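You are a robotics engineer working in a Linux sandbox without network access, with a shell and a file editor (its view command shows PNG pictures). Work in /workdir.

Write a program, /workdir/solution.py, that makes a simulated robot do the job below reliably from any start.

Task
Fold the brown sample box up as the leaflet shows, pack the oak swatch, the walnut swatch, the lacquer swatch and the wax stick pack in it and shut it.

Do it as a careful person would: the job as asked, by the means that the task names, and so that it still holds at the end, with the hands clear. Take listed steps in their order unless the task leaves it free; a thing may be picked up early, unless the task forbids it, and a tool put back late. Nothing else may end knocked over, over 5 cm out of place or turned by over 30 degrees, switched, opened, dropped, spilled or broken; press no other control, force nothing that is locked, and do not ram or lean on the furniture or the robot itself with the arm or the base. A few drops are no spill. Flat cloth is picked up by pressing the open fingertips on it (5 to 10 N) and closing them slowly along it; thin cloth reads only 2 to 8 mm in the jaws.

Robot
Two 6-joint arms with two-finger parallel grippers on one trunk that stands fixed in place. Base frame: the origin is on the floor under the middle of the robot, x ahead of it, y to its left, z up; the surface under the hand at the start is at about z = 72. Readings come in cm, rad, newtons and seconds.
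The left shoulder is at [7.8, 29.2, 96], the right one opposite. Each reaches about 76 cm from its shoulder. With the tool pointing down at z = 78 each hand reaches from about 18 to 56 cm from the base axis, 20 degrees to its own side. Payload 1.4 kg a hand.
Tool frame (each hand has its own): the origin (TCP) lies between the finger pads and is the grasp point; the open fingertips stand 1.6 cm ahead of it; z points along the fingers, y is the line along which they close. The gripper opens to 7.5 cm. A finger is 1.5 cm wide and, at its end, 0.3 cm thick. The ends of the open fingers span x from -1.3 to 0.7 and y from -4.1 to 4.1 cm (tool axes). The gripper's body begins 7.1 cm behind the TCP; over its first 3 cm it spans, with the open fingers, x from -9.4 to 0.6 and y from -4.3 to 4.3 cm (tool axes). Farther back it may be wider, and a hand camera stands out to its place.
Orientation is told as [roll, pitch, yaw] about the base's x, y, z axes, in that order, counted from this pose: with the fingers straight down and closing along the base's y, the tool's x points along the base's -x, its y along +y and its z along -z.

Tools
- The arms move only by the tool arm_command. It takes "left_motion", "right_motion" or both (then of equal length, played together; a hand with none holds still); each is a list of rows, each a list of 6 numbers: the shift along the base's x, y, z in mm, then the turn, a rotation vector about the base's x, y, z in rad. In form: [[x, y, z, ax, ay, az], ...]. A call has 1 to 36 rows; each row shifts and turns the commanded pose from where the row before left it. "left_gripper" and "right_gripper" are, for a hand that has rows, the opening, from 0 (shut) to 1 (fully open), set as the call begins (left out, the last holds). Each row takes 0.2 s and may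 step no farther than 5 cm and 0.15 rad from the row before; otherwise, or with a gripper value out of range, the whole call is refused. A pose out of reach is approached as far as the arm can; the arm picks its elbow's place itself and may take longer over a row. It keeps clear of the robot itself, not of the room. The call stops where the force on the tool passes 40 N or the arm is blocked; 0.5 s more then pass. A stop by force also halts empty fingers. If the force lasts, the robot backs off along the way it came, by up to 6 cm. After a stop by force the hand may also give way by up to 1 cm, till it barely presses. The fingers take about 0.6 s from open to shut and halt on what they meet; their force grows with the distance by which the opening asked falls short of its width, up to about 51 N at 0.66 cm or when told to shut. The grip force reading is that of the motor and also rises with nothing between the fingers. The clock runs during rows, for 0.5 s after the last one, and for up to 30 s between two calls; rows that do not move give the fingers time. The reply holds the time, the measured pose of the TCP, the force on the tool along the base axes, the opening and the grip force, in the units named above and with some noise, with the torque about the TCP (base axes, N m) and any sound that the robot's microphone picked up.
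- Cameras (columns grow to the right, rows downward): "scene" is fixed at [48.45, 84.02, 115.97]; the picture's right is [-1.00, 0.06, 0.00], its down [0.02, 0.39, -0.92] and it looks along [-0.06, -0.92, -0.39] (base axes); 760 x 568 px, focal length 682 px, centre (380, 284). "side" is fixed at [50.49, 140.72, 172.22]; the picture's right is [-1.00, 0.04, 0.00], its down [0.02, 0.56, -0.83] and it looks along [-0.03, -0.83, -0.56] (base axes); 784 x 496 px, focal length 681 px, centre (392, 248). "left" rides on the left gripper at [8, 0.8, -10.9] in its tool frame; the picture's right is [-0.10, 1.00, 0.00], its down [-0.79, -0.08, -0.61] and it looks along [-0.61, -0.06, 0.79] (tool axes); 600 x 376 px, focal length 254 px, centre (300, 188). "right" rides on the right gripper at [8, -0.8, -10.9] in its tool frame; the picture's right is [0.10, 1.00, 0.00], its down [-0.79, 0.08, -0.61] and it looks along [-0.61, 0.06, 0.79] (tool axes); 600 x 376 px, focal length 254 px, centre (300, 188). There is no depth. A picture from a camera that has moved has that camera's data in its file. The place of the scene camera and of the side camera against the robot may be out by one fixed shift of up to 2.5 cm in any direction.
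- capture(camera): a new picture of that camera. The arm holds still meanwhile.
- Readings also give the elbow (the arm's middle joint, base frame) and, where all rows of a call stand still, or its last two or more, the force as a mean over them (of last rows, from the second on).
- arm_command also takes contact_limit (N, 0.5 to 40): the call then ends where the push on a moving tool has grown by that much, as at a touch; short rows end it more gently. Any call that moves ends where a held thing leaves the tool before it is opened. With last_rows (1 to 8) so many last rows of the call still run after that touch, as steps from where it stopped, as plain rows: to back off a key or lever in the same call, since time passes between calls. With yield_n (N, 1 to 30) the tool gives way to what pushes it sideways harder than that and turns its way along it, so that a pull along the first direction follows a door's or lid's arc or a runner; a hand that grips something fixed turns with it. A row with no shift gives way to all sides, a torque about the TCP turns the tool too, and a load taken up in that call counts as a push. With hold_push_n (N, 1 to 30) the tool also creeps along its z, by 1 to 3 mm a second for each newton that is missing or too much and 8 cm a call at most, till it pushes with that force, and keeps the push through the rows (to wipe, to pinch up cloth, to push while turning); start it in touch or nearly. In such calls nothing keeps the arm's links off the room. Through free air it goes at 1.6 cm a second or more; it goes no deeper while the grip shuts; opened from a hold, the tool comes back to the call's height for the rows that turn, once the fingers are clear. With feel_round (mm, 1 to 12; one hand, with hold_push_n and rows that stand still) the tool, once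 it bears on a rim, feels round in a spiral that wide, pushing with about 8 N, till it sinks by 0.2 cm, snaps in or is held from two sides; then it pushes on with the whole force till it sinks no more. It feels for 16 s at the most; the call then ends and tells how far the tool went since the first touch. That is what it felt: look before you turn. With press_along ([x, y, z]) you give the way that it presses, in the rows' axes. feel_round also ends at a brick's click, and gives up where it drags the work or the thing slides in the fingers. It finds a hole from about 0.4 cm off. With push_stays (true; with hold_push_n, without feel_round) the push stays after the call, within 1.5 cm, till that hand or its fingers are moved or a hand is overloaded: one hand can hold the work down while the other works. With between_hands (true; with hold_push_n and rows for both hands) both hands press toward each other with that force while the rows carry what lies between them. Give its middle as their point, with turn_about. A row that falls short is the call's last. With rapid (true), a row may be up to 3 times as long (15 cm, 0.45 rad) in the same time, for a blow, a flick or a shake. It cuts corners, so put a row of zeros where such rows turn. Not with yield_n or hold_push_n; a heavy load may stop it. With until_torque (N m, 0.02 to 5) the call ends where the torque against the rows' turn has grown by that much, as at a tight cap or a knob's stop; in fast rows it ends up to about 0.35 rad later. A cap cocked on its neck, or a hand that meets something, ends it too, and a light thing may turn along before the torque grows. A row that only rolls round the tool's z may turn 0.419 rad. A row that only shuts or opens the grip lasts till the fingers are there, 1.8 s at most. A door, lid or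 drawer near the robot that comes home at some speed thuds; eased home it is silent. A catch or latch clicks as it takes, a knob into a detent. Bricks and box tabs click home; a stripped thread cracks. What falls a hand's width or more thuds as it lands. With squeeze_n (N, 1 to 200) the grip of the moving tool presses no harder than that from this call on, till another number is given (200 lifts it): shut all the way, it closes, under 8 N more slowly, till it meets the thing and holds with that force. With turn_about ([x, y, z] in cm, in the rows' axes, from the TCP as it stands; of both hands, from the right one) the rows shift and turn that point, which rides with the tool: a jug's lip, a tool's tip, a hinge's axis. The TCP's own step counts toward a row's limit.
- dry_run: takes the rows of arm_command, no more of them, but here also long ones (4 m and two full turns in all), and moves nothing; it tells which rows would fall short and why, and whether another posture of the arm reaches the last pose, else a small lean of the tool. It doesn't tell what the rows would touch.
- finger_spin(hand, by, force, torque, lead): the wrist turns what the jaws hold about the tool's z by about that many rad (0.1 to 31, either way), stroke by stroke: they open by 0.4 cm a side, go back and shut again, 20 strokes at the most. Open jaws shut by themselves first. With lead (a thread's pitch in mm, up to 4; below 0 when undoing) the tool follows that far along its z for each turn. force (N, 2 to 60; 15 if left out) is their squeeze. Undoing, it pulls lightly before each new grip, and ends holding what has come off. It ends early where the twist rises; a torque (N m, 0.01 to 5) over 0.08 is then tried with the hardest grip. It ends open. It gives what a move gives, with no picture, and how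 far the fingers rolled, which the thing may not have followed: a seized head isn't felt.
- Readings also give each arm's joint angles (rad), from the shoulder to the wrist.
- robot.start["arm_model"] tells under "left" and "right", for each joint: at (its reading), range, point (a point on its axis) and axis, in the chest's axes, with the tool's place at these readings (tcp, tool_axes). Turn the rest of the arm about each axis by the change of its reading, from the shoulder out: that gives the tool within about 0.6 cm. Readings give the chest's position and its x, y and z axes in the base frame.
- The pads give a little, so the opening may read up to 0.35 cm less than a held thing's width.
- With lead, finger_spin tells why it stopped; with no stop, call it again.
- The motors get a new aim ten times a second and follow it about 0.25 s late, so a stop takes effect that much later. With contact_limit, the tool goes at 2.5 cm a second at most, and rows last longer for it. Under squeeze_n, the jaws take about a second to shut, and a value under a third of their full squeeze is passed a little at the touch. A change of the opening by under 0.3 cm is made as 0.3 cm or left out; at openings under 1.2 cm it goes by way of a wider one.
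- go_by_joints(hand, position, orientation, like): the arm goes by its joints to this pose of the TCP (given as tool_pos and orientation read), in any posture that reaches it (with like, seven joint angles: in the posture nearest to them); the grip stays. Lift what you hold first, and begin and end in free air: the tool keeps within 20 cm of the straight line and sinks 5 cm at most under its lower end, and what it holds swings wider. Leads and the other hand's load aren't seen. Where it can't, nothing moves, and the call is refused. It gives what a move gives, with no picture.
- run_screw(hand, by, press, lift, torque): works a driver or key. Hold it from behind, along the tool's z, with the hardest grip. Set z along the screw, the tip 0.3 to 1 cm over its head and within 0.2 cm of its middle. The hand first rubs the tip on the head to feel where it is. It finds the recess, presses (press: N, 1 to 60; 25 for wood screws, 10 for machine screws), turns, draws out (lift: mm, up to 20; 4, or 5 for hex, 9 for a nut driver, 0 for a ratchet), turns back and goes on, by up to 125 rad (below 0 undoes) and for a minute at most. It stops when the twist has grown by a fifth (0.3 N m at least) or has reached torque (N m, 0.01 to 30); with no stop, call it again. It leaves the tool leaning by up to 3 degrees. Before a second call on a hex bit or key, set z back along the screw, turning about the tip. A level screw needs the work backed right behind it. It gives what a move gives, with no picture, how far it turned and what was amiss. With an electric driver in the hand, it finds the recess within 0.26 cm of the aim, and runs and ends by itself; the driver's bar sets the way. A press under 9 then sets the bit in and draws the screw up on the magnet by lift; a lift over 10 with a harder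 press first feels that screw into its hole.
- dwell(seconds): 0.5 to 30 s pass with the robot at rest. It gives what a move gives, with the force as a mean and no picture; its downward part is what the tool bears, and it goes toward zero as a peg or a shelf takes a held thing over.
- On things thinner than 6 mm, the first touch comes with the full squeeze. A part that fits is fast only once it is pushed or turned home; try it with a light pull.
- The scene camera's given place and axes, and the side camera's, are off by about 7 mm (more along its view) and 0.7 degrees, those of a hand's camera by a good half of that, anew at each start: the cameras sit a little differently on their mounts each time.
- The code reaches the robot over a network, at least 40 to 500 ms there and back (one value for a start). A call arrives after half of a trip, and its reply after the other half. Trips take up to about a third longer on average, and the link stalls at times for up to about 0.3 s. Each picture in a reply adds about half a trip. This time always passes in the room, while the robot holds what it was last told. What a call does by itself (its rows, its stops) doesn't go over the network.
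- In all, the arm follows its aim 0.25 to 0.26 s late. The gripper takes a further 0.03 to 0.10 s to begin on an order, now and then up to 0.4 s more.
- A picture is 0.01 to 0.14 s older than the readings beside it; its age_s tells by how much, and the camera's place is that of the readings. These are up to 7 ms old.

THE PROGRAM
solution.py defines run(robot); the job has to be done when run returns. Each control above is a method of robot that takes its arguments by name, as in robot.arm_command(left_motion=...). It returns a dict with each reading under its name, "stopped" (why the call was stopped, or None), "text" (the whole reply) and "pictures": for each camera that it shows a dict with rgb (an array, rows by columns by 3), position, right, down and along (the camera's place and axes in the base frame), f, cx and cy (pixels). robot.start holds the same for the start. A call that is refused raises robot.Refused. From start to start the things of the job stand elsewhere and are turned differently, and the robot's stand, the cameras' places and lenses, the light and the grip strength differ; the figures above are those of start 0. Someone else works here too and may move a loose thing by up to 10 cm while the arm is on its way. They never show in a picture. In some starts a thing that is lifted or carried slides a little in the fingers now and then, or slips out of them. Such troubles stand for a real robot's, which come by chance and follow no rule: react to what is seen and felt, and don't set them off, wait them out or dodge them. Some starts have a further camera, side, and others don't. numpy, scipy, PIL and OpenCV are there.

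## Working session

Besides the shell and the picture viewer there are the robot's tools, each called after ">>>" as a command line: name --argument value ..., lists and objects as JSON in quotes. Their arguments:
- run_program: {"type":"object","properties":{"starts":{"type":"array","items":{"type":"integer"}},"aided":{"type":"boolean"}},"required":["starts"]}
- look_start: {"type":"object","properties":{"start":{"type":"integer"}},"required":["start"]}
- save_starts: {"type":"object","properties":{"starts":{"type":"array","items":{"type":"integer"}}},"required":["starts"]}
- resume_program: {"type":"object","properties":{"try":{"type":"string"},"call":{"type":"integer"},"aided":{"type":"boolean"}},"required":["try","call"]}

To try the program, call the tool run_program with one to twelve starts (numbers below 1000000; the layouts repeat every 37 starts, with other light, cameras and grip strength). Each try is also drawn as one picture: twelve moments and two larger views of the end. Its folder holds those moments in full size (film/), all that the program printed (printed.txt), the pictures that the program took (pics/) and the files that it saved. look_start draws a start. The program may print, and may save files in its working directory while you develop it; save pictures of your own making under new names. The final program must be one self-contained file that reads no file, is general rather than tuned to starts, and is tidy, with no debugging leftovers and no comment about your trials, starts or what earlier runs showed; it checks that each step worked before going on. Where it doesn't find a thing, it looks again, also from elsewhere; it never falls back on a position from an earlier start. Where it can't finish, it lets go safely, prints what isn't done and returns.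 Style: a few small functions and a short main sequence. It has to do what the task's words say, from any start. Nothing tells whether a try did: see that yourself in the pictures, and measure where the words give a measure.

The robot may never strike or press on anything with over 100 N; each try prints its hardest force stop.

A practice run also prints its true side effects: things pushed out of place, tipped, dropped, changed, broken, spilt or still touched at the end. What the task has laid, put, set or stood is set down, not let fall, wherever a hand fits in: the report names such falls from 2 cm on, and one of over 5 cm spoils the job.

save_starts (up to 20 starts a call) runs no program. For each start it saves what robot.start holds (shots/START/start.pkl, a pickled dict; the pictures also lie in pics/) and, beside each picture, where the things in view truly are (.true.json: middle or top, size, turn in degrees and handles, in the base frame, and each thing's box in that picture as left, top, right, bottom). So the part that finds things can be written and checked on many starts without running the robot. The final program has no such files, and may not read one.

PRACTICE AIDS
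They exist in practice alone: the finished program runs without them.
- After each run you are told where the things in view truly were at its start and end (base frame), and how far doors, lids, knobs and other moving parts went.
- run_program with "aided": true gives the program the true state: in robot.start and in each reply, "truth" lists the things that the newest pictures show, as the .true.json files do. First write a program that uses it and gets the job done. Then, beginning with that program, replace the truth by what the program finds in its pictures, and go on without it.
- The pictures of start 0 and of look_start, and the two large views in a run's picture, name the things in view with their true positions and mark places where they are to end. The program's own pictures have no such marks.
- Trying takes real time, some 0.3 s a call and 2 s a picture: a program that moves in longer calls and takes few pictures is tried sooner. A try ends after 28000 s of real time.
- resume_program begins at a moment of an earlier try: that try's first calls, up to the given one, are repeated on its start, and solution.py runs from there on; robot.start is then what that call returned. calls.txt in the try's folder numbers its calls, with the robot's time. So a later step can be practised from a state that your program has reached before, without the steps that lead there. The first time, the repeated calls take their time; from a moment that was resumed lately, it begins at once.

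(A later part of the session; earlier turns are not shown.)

```bash
cd /workdir; for s in 59 51 63 42 49 54; do echo == $s; awk '/--- shut/{f=1} f' runs/072_start$s/log.txt | grep -vE "trim|hazards|resync" | tail -32 | cut -c1-200 | grep -E "left off|held|off|look|FAILED|shut|END" | head -14; done; grep -n "def follow" -A22 src/f_fold.py; grep -n "follow(" src/*.py | cut -c1-170
```

```text
== 59
--- shut 30 75 0 [-0.0,0.47,-0.88] [1.0,0.0,0.0]
  second look 0.47
look 934 l 0.57 off [-0.1,0.3,-0.7] [2.0,-0.1,-3.2] boxerr [-0.3,-0.4] 0.7 lid 46/65 back 54/54
look 944 r 0.72 off [-0.4,-0.1,-1.4] [-4.0,-0.0,1.8] boxerr [-0.0,-0.3] 0.2 lid 57/67 back 68/54
  left off 962 l tip [0.0,-10.8,10.7] w 2.38 g 0 F [-1,2,0] back=67 lid=101 tuck=-7 boxerr [-0.1,-0.2] 0.2
  held 964 r tip [0.5,-0.4,4.9] w 0.76 g 0 F [-2,-5,15] back=77 lid=96 tuck=-7 boxerr [0.1,-0.1] 0.2
  off 965 r tip [1.7,5.8,15.3] w 0.87 g 0 F [0,0,1] back=54 lid=65 tuck=-7 boxerr [0.1,-0.1] 0.2
  second look 0.63
look 966 r 0.63 off [-0.4,-0.1,-1.1] [-2.8,-0.3,1.7] boxerr [-0.0,-1.0] 0.3 lid 55/65 back 66/54
!!! FAILED 969 shut_lid the lid did not stay shut
GAVE UP Stopped: the lid did not stay shut. Not done: shut the lid.
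END back=54 sideR=92 front=90 sideL=92 fearR=90 top=77 lid=65 inner=179 wingR=104 tuck=-7 wingL=104 fearL=90
== 51
--- shut 30 75 0 [-0.0,0.47,-0.88] [1.0,0.0,0.0]
  second look 0.56
look 732 l 0.84 off [0.1,0.4,-0.8] [1.1,3.4,3.7] boxerr [0.3,-0.2] -1.3 back 33/34
look 741 r 0.82 off [0.0,-0.5,0.3] [2.7,-1.1,-1.1] boxerr [-0.0,-0.5] -1.4 back 33/34 lid -1/-0
  left off 759 l tip [-0.0,-10.6,10.7] w 2.43 g 0 F [-2,2,0] back=90 lid=86 tuck=110 boxerr [0.0,-0.6] -0.4
  held 761 r tip [0.2,0.7,5.2] w 0.95 g 0 F [1,0,18] back=91 lid=87 tuck=124 boxerr [0.0,-0.6] -0.4
  off 762 r tip [1.9,6.3,15.1] w 1.03 g 0 F [1,0,0] back=86 lid=83 tuck=92 boxerr [0.0,-0.6] -0.4
look 763 r 0.85 off [0.0,-0.4,-0.1] [-1.4,-1.8,-1.0] boxerr [-0.3,-1.5] 0.1 lid 86/83 back 88/86
FINISHED The box is folded, packed and shut.
END sideR=90 back=86 front=89 fearR=90 top=92 sideL=91 inner=179 fearL=90 wingR=103 lid=83 tuck=92 wingL=102
== 63
--- shut 30 90 0 [-0.0,0.47,-0.88] [1.0,0.0,0.0]
look 862 l 0.72 off [0.7,-0.6,0.2] [0.2,-0.4,3.0] boxerr [0.8,-0.3] -0.2 back 52/54 lid 70/67
look 871 r 0.85 off [0.1,0.1,-0.6] [-4.0,1.5,-2.6] boxerr [0.4,0.1] -0.4 back 64/54 lid 65/66
  left off 891 l tip [0.1,-10.7,10.8] w 3.21 g 0 F [-1,0,0] back=69 lid=101 tuck=43 boxerr [0.4,-0.4] 0.6
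  held 893 r tip [0.3,-0.4,5.5] w 0.82 g 0 F [0,-4,16] back=76 lid=97 tuck=36 boxerr [0.4,-0.3] 0.6
  off 894 r tip [0.2,6.2,15.1] w 0.92 g 0 F [0,-1,0] back=54 lid=66 tuck=57 boxerr [0.4,-0.3] 0.6
look 895 r 0.72 off [-0.0,0.3,-0.5] [-3.0,1.2,-2.6] boxerr [0.7,-2.1] 0.3 lid 32/66 back 91/54
!!! FAILED 895 shut_lid the lid did not stay shut
GAVE UP Stopped: the lid did not stay shut. Not done: shut the lid.
END fearL=90 sideL=92 back=54 top=86 front=89 inner=179 sideR=92 lid=66 wingR=104 fearR=90 tuck=57 wingL=104
== 42
--- shut 24 75 12 [-0.0,0.47,-0.88] [1.0,0.0,0.0]
  second look 0.61
look 821 l 0.84 off [-0.1,0.7,-0.9] [-1.4,7.5,5.4] boxerr [0.1,-0.8] -2.1 back 36/35
look 830 r 0.9 off [0.3,-0.8,-0.2] [-1.0,-2.7,-2.3] boxerr [0.1,-0.9] 0.5 back 35/35 lid -2/-0
  left off 848 l tip [0.0,-10.9,10.5] w 2.43 g 0 F [0,0,0] back=90 lid=86 tuck=109 boxerr [0.1,-1.0] 0.5
  held 850 r tip [-0.1,1.0,4.6] w 0.84 g 0 F [-1,0,17] back=90 lid=92 tuck=99 boxerr [0.1,-1.0] 0.5
  off 851 r tip [1.5,5.0,15.7] w 0.9 g 0 F [0,-1,0] back=87 lid=92 tuck=87 boxerr [0.1,-1.0] 0.5
look 852 r 0.89 off [0.2,-0.8,-0.2] [-1.6,-3.7,-2.3] boxerr [0.6,-1.3] -0.3 lid 92/92 back 86/87
FINISHED The box is folded, packed and shut.
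END fearR=90 inner=179 top=92 front=89 sideR=90 fearL=90 sideL=91 back=87 wingR=103 lid=92 tuck=87 wingL=99
== 49
--- shut 30 90 0 [-0.0,0.47,-0.88] [1.0,0.0,0.0]
look 905 l 0.76 off [0.3,0.2,-0.5] [0.7,-0.2,0.3] boxerr [0.0,0.1] 0.6 back 26/27
look 913 r 0.83 off [-0.1,-0.2,0.3] [3.3,1.6,-1.3] boxerr [-0.1,0.1] 1.7 back 26/27 lid 8/8
  left off 930 l tip [-0.1,-10.6,10.5] w 2.44 g 0 F [-1,0,-1] back=87 lid=89 tuck=90 boxerr [-0.1,0.0] 1.7
  held 932 r tip [0.1,1.3,4.7] w 0.96 g 0 F [0,0,16] back=88 lid=95 tuck=85 boxerr [0.0,0.3] 1.7
  off 933 r tip [0.1,6.3,15.6] w 1.01 g 0 F [0,-1,-1] back=88 lid=95 tuck=85 boxerr [0.0,0.3] 1.7
look 934 r 0.86 off [-0.1,-0.2,0.4] [3.5,0.6,-1.3] boxerr [-0.1,-0.2] 0.5 lid 86/95 back 89/88
FINISHED The box is folded, packed and shut.
END sideR=91 back=88 fearR=90 wingR=101 front=89 lid=95 top=85 sideL=90 inner=179 fearL=90 tuck=85 wingL=93
== 54
--- shut 30 75 0 [-0.0,0.47,-0.88] [1.0,0.0,0.0]
look 838 l 0.69 off [0.1,-0.1,0.0] [-2.5,-2.0,-0.3] boxerr [0.2,-0.1] -0.8 back 34/34
look 846 r 0.78 off [-0.2,-0.0,0.3] [1.7,2.4,-3.4] boxerr [0.3,0.3] -0.1 back 31/33 lid 0/-0
  left off 864 l tip [-0.2,-10.6,10.8] w 2.39 g 0 F [0,0,0] back=87 lid=89 tuck=90 boxerr [0.3,0.2] -0.1
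  held 866 r tip [0.4,0.9,4.7] w 0.83 g 0 F [-1,0,15] back=88 lid=95 tuck=85 boxerr [0.6,0.3] -0.1
  off 867 r tip [1.5,6.2,15.6] w 0.91 g 0 F [0,0,-2] back=88 lid=94 tuck=85 boxerr [0.6,0.3] -0.1
look 868 r 0.83 off [-0.2,0.0,0.2] [1.8,2.2,-3.4] boxerr [0.1,0.1] -0.4 lid 86/94 back 90/88
FINISHED The box is folded, packed and shut.
END fearR=90 top=86 front=89 inner=179 sideR=90 fearL=90 sideL=90 back=88 wingR=101 lid=94 tuck=85 wingL=101
445:def follow(hand, route, name, **options):
446-    """Go along a route of poses, each with its opening and the force that it takes."""
447-    for pose, width, force in route:
448-        with suppress(Slipped):
449-            hand.move([hand.pushing(pose, force)], width, **options)
450-        where(hand, "route", *name.split())  # dev
451-
452-
453-def lifting_route(angles, *how):
454-    """The inner wall, held by its faces, draws the front wall up and lets it down again."""
455-    route = [(pose, 3, np.zeros(3)) for pose in approach(Flap(angles, "inner"), *how)[:1]]
456-    for front, bend, pull in ((15, 5, 1), (35, -5, 3), (52, -22, 5), (65, -33, 6), (45, -15, 2), (30, 0, 0)):
457-        pose = Flap({**angles, "front": front}, "inner").grip(angles["inner"] + bend, *how)
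458-        route.append((pose, 0, pull * Flap(angles, "front").way(front + 90)))
459-    return route
460-
461-
462-def hold_during(hand, route, along):
463-    """If the hand can follow the route: how the other one can hold the box meanwhile, in line with the push."""
464-    if can_follow(hand, route):
465-        room = np.concatenate([hand.room([pose, hand.pushing(pose, force)], width) for pose, width, force in route])
466-        return hold_beside(hand.cell.other(hand), [(along, 1), (along, 3.5), (along - 2, 4), (along, 5)], room)
467-
src/e_cell.py:99:    def follow(self, rows):
src/e_cell.py:330:                hand.follow(part.get(hand, ()))
src/f_fold.py:324:def can_follow(hand, route):
src/f_fold.py:332:        if can_follow(hand, route) and not any(hand_meets(pose, width, card[card[:, 2] > 0.8]) for pose, width, _ in route):
src/f_fold.py:348:        follow(hand, route[3:], name, step=1.5, turn=0.08)
src/f_fold.py:353:        follow(hand, [(pose, width, -10 * Z) for pose, width, _ in route[-3:2:-2]], name)
src/f_fold.py:445:def follow(hand, route, name, **options):
src/f_fold.py:464:    if can_follow(hand, route):
src/f_fold.py:482:    follow(hand, lifting_route(cell.angles, *how)[1:], "front inner", step=0.8)
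src/f_fold.py:518:        if can_follow(hand, route) and gap(hand.room([route[0][0], route[3][0], hand.pushing(*route[3][::2])], 0), room) > 2.5:
src/f_fold.py:557:    follow(hand, route[4:], "front inner top", step=0.9, turn=0.08)
src/f_fold.py:575:        follow(hand, route[2:], "front inner top", step=1, settle=1)
src/g_lid.py:21:        if can_follow(hand, route) and not any(hand_meets(pose, 3, card_points({**cell.angles, "back": back, "lid": lid}, [name]))
src/g_lid.py:37:    follow(hand, route[2:], "back lid " + name, step=1.2, turn=0.07)
src/g_lid.py:79:        if horn is not None and can_follow(cell.right, route + [(route[-1][0], 0.9, -18 * Z)]):
src/g_lid.py:109:    follow(hand, route[3:-2], "back lid tuck", step=1.0, settle=1)
src/g_lid.py:113:        follow(hand, [goal], "back lid tuck", step=1.0, settle=1)
src/g_lid.py:136:    follow(hand, [((over, axes), 0.9, -18 * Z)], "back lid tuck wingR wingL", step=0.8, settle=1)
```

```bash
cd /workdir; for s in 59 63; do echo == $s; awk '/--- shut/{f=1} f' runs/072_start$s/log.txt | grep -vE "trim|hazards|resync" | cut -c1-150 | head -42; done; sed -n 255,360p src/f_fold.py
```

```text
== 59
--- shut 30 75 0 [-0.0,0.47,-0.88] [1.0,0.0,0.0]
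look 762 l 0.71 off [0.2,0.7,-0.9] [2.5,-0.5,-3.2] boxerr [-0.0,0.1] 0.8 back 30/33
  horn 766 l tip [-0.2,-7.0,4.0] w 1.2 g 12 F [-1,-1,1] front=90 boxerr [-0.1,0.3] 0.8
  horn 768 l tip [-0.2,-6.9,3.4] w 1.51 g 12 F [1,-1,0] front=90 boxerr [-0.1,0.3] 0.8
look 770 r 0.79 off [-0.4,-0.6,-0.9] [-3.7,2.5,1.9] boxerr [-0.2,0.1] -0.4 back 30/33 lid 2/-0
  route 773 r tip [-0.5,23.0,7.6] w 0.84 g 0 F [-1,1,-1] tuck=80 boxerr [-0.2,0.1] -0.4
  route 774 r tip [-0.5,20.4,10.8] w 0.84 g 0 F [-2,1,0] lid=2 tuck=80 boxerr [-0.2,0.1] -0.4
  route 775 r tip [-0.3,17.0,13.5] w 0.84 g 0 F [-1,1,-1] lid=4 tuck=80 boxerr [-0.2,0.1] -0.4
  route 776 r tip [-0.3,13.3,15.4] w 0.84 g 0 F [-1,2,0] lid=6 tuck=80 boxerr [-0.2,0.1] -0.4
  route 777 r tip [-0.1,10.5,16.2] w 0.84 g 0 F [-2,1,0] lid=7 tuck=80 boxerr [-0.2,0.1] -0.4 tilt 1
  route 778 r tip [-0.0,7.0,16.4] w 0.84 g 0 F [-1,1,0] lid=7 tuck=80 boxerr [-0.2,0.1] -0.4 tilt 1
  route 779 r tip [0.0,5.3,14.8] w 0.84 g 0 F [-1,0,1] lid=16 tuck=80 boxerr [-0.2,0.1] -0.4 tilt 1
  route 780 r tip [0.0,3.9,13.3] w 0.84 g 0 F [0,1,2] lid=27 tuck=80 boxerr [-0.2,0.1] -0.4 tilt 1
  route 781 r tip [0.0,2.6,11.7] w 0.84 g 0 F [-1,1,1] back=90 lid=38 tuck=80 boxerr [-0.2,0.1] -0.4
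  route 782 r tip [0.0,1.8,10.1] w 0.84 g 1 F [2,1,2] back=90 lid=50 tuck=80 boxerr [-0.2,0.1] -0.4
  route 783 r tip [0.1,1.1,8.8] w 0.84 g 1 F [-1,0,3] back=90 lid=58 tuck=80 boxerr [-0.2,0.1] -0.4
  route 784 r tip [0.2,0.9,7.6] w 0.81 g 0 F [-1,1,4] back=90 lid=67 tuck=93 boxerr [-0.2,0.1] -0.4
  route 786 r tip [0.2,1.0,7.3] w 0.81 g 0 F [-1,3,14] back=90 lid=68 tuck=96 boxerr [-0.2,0.1] -0.4
  route 788 r tip [0.3,1.3,5.3] w 0.78 g 0 F [-1,1,13] back=88 lid=88 tuck=107 boxerr [-0.1,0.1] -0.4
  left off 789 l tip [-0.2,-10.5,10.7] w 3.19 g 0 F [-1,1,1] back=88 lid=88 tuck=107 boxerr [-0.1,0.1] -0.4
  route 790 r tip [0.3,1.4,5.1] w 0.76 g 0 F [-1,0,16] back=88 lid=88 wingR=100 tuck=107 wingL=96 boxerr [-0.1,0.1] -0.4
  held 791 r tip [0.3,1.4,5.1] w 0.76 g 0 F [-1,0,17] back=88 lid=88 tuck=107 boxerr [-0.1,0.1] -0.4
  off 792 r tip [1.7,6.4,15.8] w 0.84 g 0 F [1,-1,-2] back=56 lid=56 tuck=80 boxerr [-0.1,0.1] -0.4
  second look 0.55
look 795 r 0.85 off [-0.4,-0.5,-1.0] [-3.7,2.7,1.9] boxerr [-0.3,-0.9] -0.4 lid 48/62 back 59/56
  inside oak swatch 0.46795318 [-4.25,-5.0,0.3] 0
  inside walnut swatch 0.20742397 [2.5,-3.5,0.3] 90
  inside lacquer swatch 0.0 [-7.5,-7.5,0.3] 0
  inside wax stick pack 0.30872625 [2.0,-3.5,0.3] 90
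!!! FAILED 796 shut_lid the lid did not stay shut
located 813 5 [41.78,-13.18] -169.32 boxerr [1.2,-1.2] 0.3 front=90 inner=180 back=56 lid=45 tuck=80 sideR=90 fearR=90 wingR=97 sideL=90 fearL=90 wing
items True
--- shut 30 75 0 [-0.0,0.47,-0.88] [1.0,0.0,0.0]
  second look 0.56
look 818 l 0.77 off [0.5,0.3,-0.8] [2.0,-0.2,-3.2] boxerr [0.7,-0.4] 0.8 back 49/48 lid 52/53
  horn 825 l tip [-0.1,-7.2,3.9] w 1.29 g 15 F [0,0,1] front=90 boxerr [0.7,-0.3] 0.8
look 827 r 0.88 off [-0.2,-0.4,-0.9] [-4.9,1.8,1.8] boxerr [0.2,-0.3] 0.1 back 54/48 lid 65/68
  route 831 r tip [0.2,5.4,13.4] w 0.81 g 0 F [0,0,-1] lid=57 tuck=80 boxerr [0.2,-0.3] 0.1
  route 832 r tip [0.4,5.5,13.9] w 0.81 g 0 F [0,0,0] lid=57 tuck=80 boxerr [0.2,-0.3] 0.1
  route 833 r tip [0.4,5.6,14.5] w 0.81 g 0 F [0,0,-1] lid=57 tuck=80 boxerr [0.2,-0.3] 0.1
  route 834 r tip [0.4,6.0,15.0] w 0.81 g 0 F [0,0,0] lid=57 tuck=80 boxerr [0.2,-0.3] 0.1
  route 835 r tip [0.4,6.2,15.4] w 0.81 g 0 F [0,0,-1] lid=56 tuck=80 boxerr [0.2,-0.3] 0.1
== 63
--- shut 30 75 0 [-0.0,0.47,-0.88] [1.0,0.0,0.0]
look 697 l 0.8 off [0.2,-0.1,-0.2] [-1.4,0.3,3.0] boxerr [0.1,-0.1] -1.1 back 26/28
  horn 701 l tip [-0.1,-7.0,3.9] w 1.2 g 9 F [-1,0,1] front=89 boxerr [0.1,0.2] -1.1
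  horn 703 l tip [-0.2,-6.9,3.4] w 1.41 g 15 F [0,0,1] front=89 boxerr [0.1,0.2] -1.1
look 705 r 0.86 off [-0.3,0.1,-0.5] [-3.0,1.5,-2.6] boxerr [0.2,0.3] -1.1 back 26/28 lid 0/-1
  route 712 r tip [-0.3,23.6,5.4] w 0.82 g 0 F [-1,1,0] tuck=79 boxerr [0.2,0.3] -0.1
  route 713 r tip [-0.4,20.9,9.1] w 0.82 g 0 F [0,1,0] tuck=79 boxerr [0.2,0.3] -0.1
  route 714 r tip [-0.4,17.6,12.3] w 0.82 g 0 F [-3,2,0] lid=4 tuck=79 boxerr [0.2,0.3] -0.1
  route 715 r tip [-0.3,13.6,14.5] w 0.82 g 0 F [0,1,0] lid=6 tuck=79 boxerr [0.2,0.3] -0.1
  route 716 r tip [-0.0,10.4,15.6] w 0.82 g 0 F [1,0,-1] lid=7 tuck=79 boxerr [0.2,0.3] -0.1 tilt 1
  route 717 r tip [-0.1,6.6,15.7] w 0.82 g 0 F [-1,2,1] lid=8 tuck=79 boxerr [0.2,0.3] -0.1 tilt 1
  route 718 r tip [0.0,5.0,14.1] w 0.8 g 0 F [2,1,0] lid=18 tuck=79 boxerr [0.2,0.3] -0.1 tilt 1
  route 719 r tip [0.0,3.4,12.8] w 0.82 g 0 F [0,1,2] lid=29 tuck=79 boxerr [0.2,0.3] -0.1 tilt 1
  route 720 r tip [0.0,2.2,11.1] w 0.82 g 0 F [0,0,2] back=90 lid=42 tuck=79 boxerr [0.2,0.3] -0.1 tilt 1
  route 721 r tip [0.0,1.4,9.5] w 0.82 g 0 F [-1,0,2] back=90 lid=53 tuck=79 boxerr [0.2,0.3] -0.1
  route 722 r tip [0.1,1.0,8.5] w 0.8 g 0 F [0,0,4] back=90 lid=60 tuck=84 boxerr [0.2,0.3] -0.1
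  route 723 r tip [0.0,0.7,7.6] w 0.8 g 0 F [0,4,9] back=90 lid=67 tuck=92 boxerr [0.2,0.3] -0.1
  route 725 r tip [0.1,0.9,5.4] w 0.8 g 0 F [0,1,8] back=90 lid=86 tuck=110 boxerr [0.2,0.2] -0.1
  left off 726 l tip [-0.1,-10.6,10.6] w 2.39 g 0 F [0,1,0] back=90 lid=86 tuck=110 boxerr [0.2,0.2] -0.1
  route 727 r tip [0.1,1.0,5.2] w 0.73 g 0 F [0,1,19] back=90 lid=86 wingR=102 tuck=111 wingL=96 boxerr [0.2,0.2] -0.1
  held 728 r tip [0.1,1.0,5.1] w 0.73 g 0 F [-1,0,17] back=90 lid=86 tuck=120 boxerr [0.2,0.2] -0.1
  off 729 r tip [1.6,6.0,15.2] w 0.82 g 0 F [0,0,-1] back=58 lid=56 tuck=79 boxerr [0.2,0.2] -0.1
look 730 r 0.84 off [-0.2,0.2,-0.5] [-3.0,2.3,-2.6] boxerr [-0.1,-0.3] 0.2 lid 51/56 back 62/58
  inside oak swatch 0.02031499 [4.0,5.5,0.3] 90
  inside walnut swatch 0.026861608 [4.25,5.5,0.3] 90
  inside lacquer swatch 0.0 [-7.5,-7.5,0.3] 0
  inside wax stick pack 0.034172915 [4.0,5.75,0.3] 90
!!! FAILED 730 shut_lid the lid did not stay shut
located 747 3 [41.33,-13.58] -171.11 boxerr [0.5,-0.9] 0.1 front=90 inner=180 back=44 lid=60 tuck=80 sideR=90 fearR=90 wingR=100 sideL=90 fearL=90 win
items True
--- shut 30 75 0 [-0.0,0.47,-0.88] [1.0,0.0,0.0]
look 750 l 0.79 off [0.4,-0.4,-0.1] [-0.9,-0.2,3.0] boxerr [0.3,-0.3] -0.3 back 48/52 lid 57/52
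  horn 754 l tip [0.3,-7.2,3.9] w 1.22 g 10 F [0,0,0] front=89 boxerr [0.4,-0.2] -0.3
  horn 756 l tip [0.2,-7.1,3.4] w 1.45 g 13 F [1,-1,0] front=89 boxerr [0.4,-0.2] -0.3
look 758 r 0.82 off [-0.1,0.1,-0.5] [-3.5,2.2,-2.6] boxerr [0.1,-0.1] -0.3 back 64/51 lid 61/63
  route 763 r tip [0.3,4.0,13.9] w 0.9 g 0 F [1,1,0] lid=58 tuck=79 boxerr [0.0,-0.0] -0.3
  route 764 r tip [0.4,4.2,14.3] w 0.9 g 0 F [0,1,0] lid=58 tuck=79 boxerr [0.0,-0.0] -0.3
  route 765 r tip [0.4,5.0,15.0] w 0.9 g 0 F [1,0,0] lid=58 tuck=79 boxerr [0.0,-0.0] -0.3
  route 766 r tip [0.4,5.5,15.5] w 0.9 g 0 F [0,0,0] lid=57 tuck=79 boxerr [0.0,-0.0] -0.3
  route 767 r tip [0.3,6.1,16.0] w 0.9 g 0 F [1,-1,-1] lid=56 tuck=79 boxerr [0.0,-0.0] -0.3
  route 768 r tip [0.3,6.8,16.5] w 0.9 g 0 F [0,0,0] lid=54 tuck=79 boxerr [0.0,-0.0] -0.3
  route 769 r tip [0.1,5.1,14.9] w 0.9 g 0 F [0,0,0] lid=58 tuck=79 boxerr [0.0,-0.0] -0.3

def note_fold(cell, name, most):
    """Expect a crease to spring back from this angle; the flaps on it may have been bent on the way."""
    cell.angles[name] = max(cell.angles[name], resting(most))
    cell.doubt(**{hinge: 12 for hinge in HINGES if name in (hinge, PANELS[hinge][0])})


def plan_roll(cell, name, least, goal, places, tilts, spots):
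    flap = Flap(cell.angles, name)
    for limit, hand, how in rolls(cell, flap, least, goal, places, tilts)[:6]:
        if not spots:
            return limit, hand, how, None
        path = flap.grips(np.linspace(flap.taken, limit, 8), *how)
        hold = hold_beside(cell.other(hand), spots, hand.room(path + approach(flap, *how)[:1], 3))
        if hold:
            return limit, hand, how, hold


def turn_flap(hand, flap, start, limit, how, push):
    """Turn a gripped flap as far as it goes toward the limit, hold it there until the crease has set, and ease it back."""
    with suppress(Failed):
        for angles in np.linspace(start, limit, 10)[1:].reshape(3, 3):
            hand.ease()
            hand.move([hand.pushing(pose, -push * Z) for pose in flap.grips(angles, *how)], turn=0.07)
    most = 90 + np.degrees(rotvec(hand.aim[1] @ flap.grip(90, *how)[1].T) @ np.cross(flap.out, flap.up))
    where(hand, "rolled", flap.name, PANELS[flap.name][0])  # dev
    if hand.width < 0.08:
        hand.cell.angles[flap.name] = max(flap.now, resting(most) / 2)
        raise Slipped(f"the {flap.name} left the fingers")
    hand.cell.wait(5 if flap.upright else 30)
    where(hand, "held", flap.name, PANELS[flap.name][0])  # dev
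    note_fold(hand.cell, flap.name, most)
    hand.move(flap.grips(np.linspace(most, max(resting(most) + 6, start), 5), *how), turn=0.09)


def roll_flap(cell, name, enough, goal, places, tilts=TILTS, spots=()):
    """Grip a flap by its faces and turn it toward the goal; the other hand holds the box at one of the spots, if any."""
    limit, hand, how, hold = arrange(cell, [partial(plan_roll, cell, name, least, goal, places, tilts, spots) for least in (enough, 0)], name)
    note("--- roll", name, limit, hand.name, *how, *(hold or ()))  # dev
    cell.tried[(name, hand.name, *how)] += 1
    hold_down(cell.other(hand), hold) if hold else cell.other(hand).park()
    slid = 0.3 if hold else 1.2
    try:
        start = take_flap(hand, name, *how)
        turn_flap(hand, Flap({**cell.angles, **SQUARE}, name), start, limit, how, 0 if hold else 3)
    except Failed:
        note("  roll failed")  # dev
        cell.doubt(**{name: 30})
        slid = 2.5
    let_go(hand, slid)
    if hold:
        hand.park()
        cell.other(hand).back_off(7)


def pressing_route(flap, goal, along, side):
    """One fingertip stands on the card while the other one lays a raised flap over toward it."""
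    pivot = flap.at(0, -min(flap.length + 1.3, 6.8 - flap.length * np.cos(np.radians(flap.now))), along, CARD / 2)
    axes = flap.axes(90 + np.clip((flap.now - 65) / 2, 0, 12), 0, side)
    route = [(finger_pose(pivot + lift * Z, axes, 7.5, -flap.out), 7.5, np.zeros(3)) for lift in (7, 3.5, -0.3)]
    route.append((route[-1][0], 7.5, -12 * Z))
    for angle in np.linspace(flap.now, goal, 8)[1:]:
        span = flap.at(angle, 0.66 * flap.length, along, -0.3) - pivot
        width = min(np.linalg.norm(span), 7.5)
        axes = flap.axes(90 + np.degrees(np.arcsin(span[2] / width)), 0, side)
        route.append((finger_pose(pivot, axes, width, -flap.out), width, -22 * Z))
    return route


def can_follow(hand, route):
    return all(hand.reaches([pose], width) and hand.reaches([hand.pushing(pose, force)], width) for pose, width, force in route)


def plan_press(cell, name, goal, places):
    flap, card = Flap(cell.angles, name), card_points(cell.angles, np.array(NAMES)[CARRIED[name]])
    for along, hand, side in product(places, (cell.right, cell.left), (1, -1)):
        route = pressing_route(flap, goal, along, side)
        if can_follow(hand, route) and not any(hand_meets(pose, width, card[card[:, 2] > 0.8]) for pose, width, _ in route):
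            return hand, (goal, along, side)


def press_flap(cell, name, goal, places):
    """Lay a raised flap far over, so that it springs back to upright; the hand falls short of the goal by a little."""
    hand, how = arrange(cell, [partial(plan_press, cell, name, goal, places)], name)
    note("--- press", name, hand.name, *how)  # dev
    cell.other(hand).park()
    hand.travel(*pressing_route(Flap(cell.angles, name), *how)[0][:2])
    hand.look(0.4, **{name: 4})
    route = pressing_route(Flap(cell.angles, name), *how)
    hand.move([route[1][0]])
    hand.trim(0.25)
    hand.touch(route[2][0], CARD)
    with suppress(Failed):
        follow(hand, route[3:], name, step=1.5, turn=0.08)
    cell.wait(30)
    where(hand, "held", name)  # dev
    note_fold(cell, name, goal - 13)
    with suppress(Failed):
        follow(hand, [(pose, width, -10 * Z) for pose, width, _ in route[-3:2:-2]], name)
    hand.move([pose for pose, _, _ in route[2::-2]], 7.5)
    hand.look(0.8)


def fold_flap(cell, name, places, least, rest):
    """Turn a flap that lies on the table past upright, so that it springs back to the angle rest, or to the least one."""
    goal, middle, rolled, presses = rest / resting(1), [along for along in places if abs(along) < 7], False, 0
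```

```bash
cd /workdir; grep -hE "FAILED|GAVE" runs/072_start40/log.txt | cut -c1-260; grep -h "would meet" runs/07*/log.txt runs/06*/log.txt | cut -c1-260 | head; grep -h "would meet" runs/072_start40/calls.txt | tail -5 | cut -c1-400; tail -5 runs/072_start40/calls.txt | cut -c1-400
```

```text
!!! FAILED 381 fold_front a pose was out of reach
!!! FAILED 408 fold_front a pose was out of reach
!!! FAILED 435 fold_front a pose was out of reach
!!! FAILED 446 fold_front a pose was out of reach
GAVE UP Stopped: a pose was out of reach. Not done: fold up and lock the front wall; fold the lid's flaps; pack the swatches and the wax stick pack; shut the lid.
TXT 269 right hand out of reach, approached as far as the arm can: row 14 (row 14: the arm would meet the other arm; short by 0.2 cm and 0.052 rad)
TXT 271 right hand out of reach, approached as far as the arm can: row 1 (row 1: the arm would meet the other arm; short by 1.7 cm and 0.017 rad)
TXT 632 left hand out of reach, approached as far as the arm can: row 1 (row 1: the arm would meet the robot's body; short by 1.3 cm and 0.017 rad)
TXT 633 left hand out of reach, approached as far as the arm can: row 1 (row 1: the arm would meet the robot's body; short by 0.8 cm and 0.0 rad)
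TXT 66 right hand out of reach, approached as far as the arm can: row 2 (row 2: the arm would meet the robot's body; short by 1.3 cm and 0.017 rad)
TXT 91 left hand out of reach, approached as far as the arm can: row 8 (row 8: the arm would meet the robot's body; short by 0.5 cm and 0.052 rad)
TXT 499 right hand out of reach, approached as far as the arm can: row 9 (row 9: the arm would meet the robot's body; short by 0.2 cm and 0.052 rad)
TXT 636 left hand out of reach, approached as far as the arm can: row 7 (row 7: the arm would meet the other arm; short by 1.0 cm and 0.017 rad)
TXT 637 left hand out of reach, approached as far as the arm can: row 1 (row 1: the arm would meet the other arm; short by 4.4 cm and 0.122 rad)
TXT 638 left hand out of reach, approached as far as the arm can: row 1 (row 1: the arm would meet the other arm; short by 4.3 cm and 0.122 rad)
448 1118.8 s arm_command
449 1119.8 s arm_command
450 1121.1 s arm_command
451 1122.2 s arm_command
452 1123.4 s arm_command
```

```bash
cd /workdir; tail -40 runs/072_start40/log.txt | cut -c1-230
```

```text
TXT 414 the right forearm leant on something, up to 7 N
resync right [-0.6,0.5,-0.77]
resync left [-0.25,0.18,-0.31]
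located 424 5 [33.42,-9.72] 136.9 boxerr [-0.4,0.5] 0.1 front=-3 inner=84 sideR=90 fearR=88 sideL=91 fearL=76 TRUE sideR=88 fearR=87 sideL=91 inner=80 fearL=74
items True oak [52.2,12.9] wal [67.9,2.7] lac [45.4,-55.1] wax [74.5,13.9]
--- lift front right 0 15 1 [-2.0,4.0,0.3] 36 45 -45
look 427 l 0.84 off [0.2,0.8,-0.5] [2.0,0.3,-3.6] boxerr [-0.5,0.2] -0.0 front -4/0 inner 84/80
  felt 431 1.0 -0.12 [0.61,-0.66,2.6]
  holding 432 l tip [-1.7,4.0,0.1] w 0.0 g 36 F [1,-1,18]  boxerr [-0.6,0.2] -0.0
TXT 433 right hand out of reach, approached as far as the arm can: row 19 (row 19: the arm would meet the other arm; short by 0.7 cm and 0.017 rad)
TXT 433 the right forearm leant on something, up to 20 N
TXT 434 right hand out of reach, approached as far as the arm can: row 1 (row 1: the arm would meet the other arm; short by 2.3 cm and 0.035 rad)
TXT 434 the right forearm leant on something, up to 17 N
TXT 435 right hand out of reach, approached as far as the arm can: row 1 (row 1: the arm would meet the other arm; short by 2.3 cm and 0.035 rad)
TXT 435 the right forearm leant on something, up to 15 N
!!! FAILED 435 fold_front a pose was out of reach
TXT 436 left hand out of reach, approached as far as the arm can: row 1 (row 1: the arm would meet the other arm; short by 2.1 cm and 0.052 rad)
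TXT 436 the right forearm leant on something, up to 14 N
TXT 437 left hand out of reach, approached as far as the arm can: row 3 (row 3: the arm would meet the robot's body; short by 1.6 cm and 0.0 rad)
TXT 437 the left forearm leant on something, up to 13 N
TXT 438 right hand out of reach, approached as far as the arm can: row 1 (row 1: the arm would meet the other arm; short by 0.6 cm and 0.017 rad)
TXT 438 the right forearm leant on something, up to 8 N
TXT 439 right hand out of reach, approached as far as the arm can: row 2 (row 2: the arm would meet the other arm; short by 2.0 cm and 0.0 rad)
TXT 439 the right forearm leant on something, up to 7 N
TXT 440 the right forearm leant on something, up to 8 N
resync right [-0.52,0.11,-1.35]
TXT 441 left hand out of reach, approached as far as the arm can: row 1 (row 1: the arm would meet the robot's body; short by 4.0 cm and 0.0 rad)
TXT 442 left hand out of reach, approached as far as the arm can: row 1 (row 1: the arm would meet the robot's body; short by 4.0 cm and 0.0 rad)
TXT 443 left hand out of reach, approached as far as the arm can: row 1 (row 1: the arm would meet the robot's body; short by 4.0 cm and 0.0 rad)
--- lift front right 0 15 1 [-2.0,4.0,0.3] 36 45 -45
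TXT 444 left hand out of reach, approached as far as the arm can: row 1 (row 1: the arm would meet the robot's body; short by 3.9 cm and 0.0 rad)
TXT 445 left hand out of reach, approached as far as the arm can: row 1 (row 1: the arm would meet the robot's body; short by 4.0 cm and 0.0 rad)
TXT 446 left hand out of reach, approached as far as the arm can: row 1 (row 1: the arm would meet the robot's body; short by 4.0 cm and 0.0 rad)
!!! FAILED 446 fold_front a pose was out of reach
GAVE UP Stopped: a pose was out of reach. Not done: fold up and lock the front wall; fold the lid's flaps; pack the swatches and the wax stick pack; shut the lid.
TXT 449 left hand out of reach, approached as far as the arm can: row 1 (row 1: the arm would meet the robot's body; short by 0.8 cm and 0.017 rad)
TXT 450 left hand out of reach, approached as far as the arm can: row 1 (row 1: the arm would meet the robot's body; short by 4.0 cm and 0.0 rad)
TXT 451 left hand out of reach, approached as far as the arm can: row 1 (row 1: the arm would meet the robot's body; short by 4.0 cm and 0.0 rad)
TXT 452 left hand out of reach, approached as far as the arm can: row 1 (row 1: the arm would meet the robot's body; short by 4.1 cm and 0.0 rad)
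END sideR=88 fearR=87 sideL=91 inner=80 fearL=74
```

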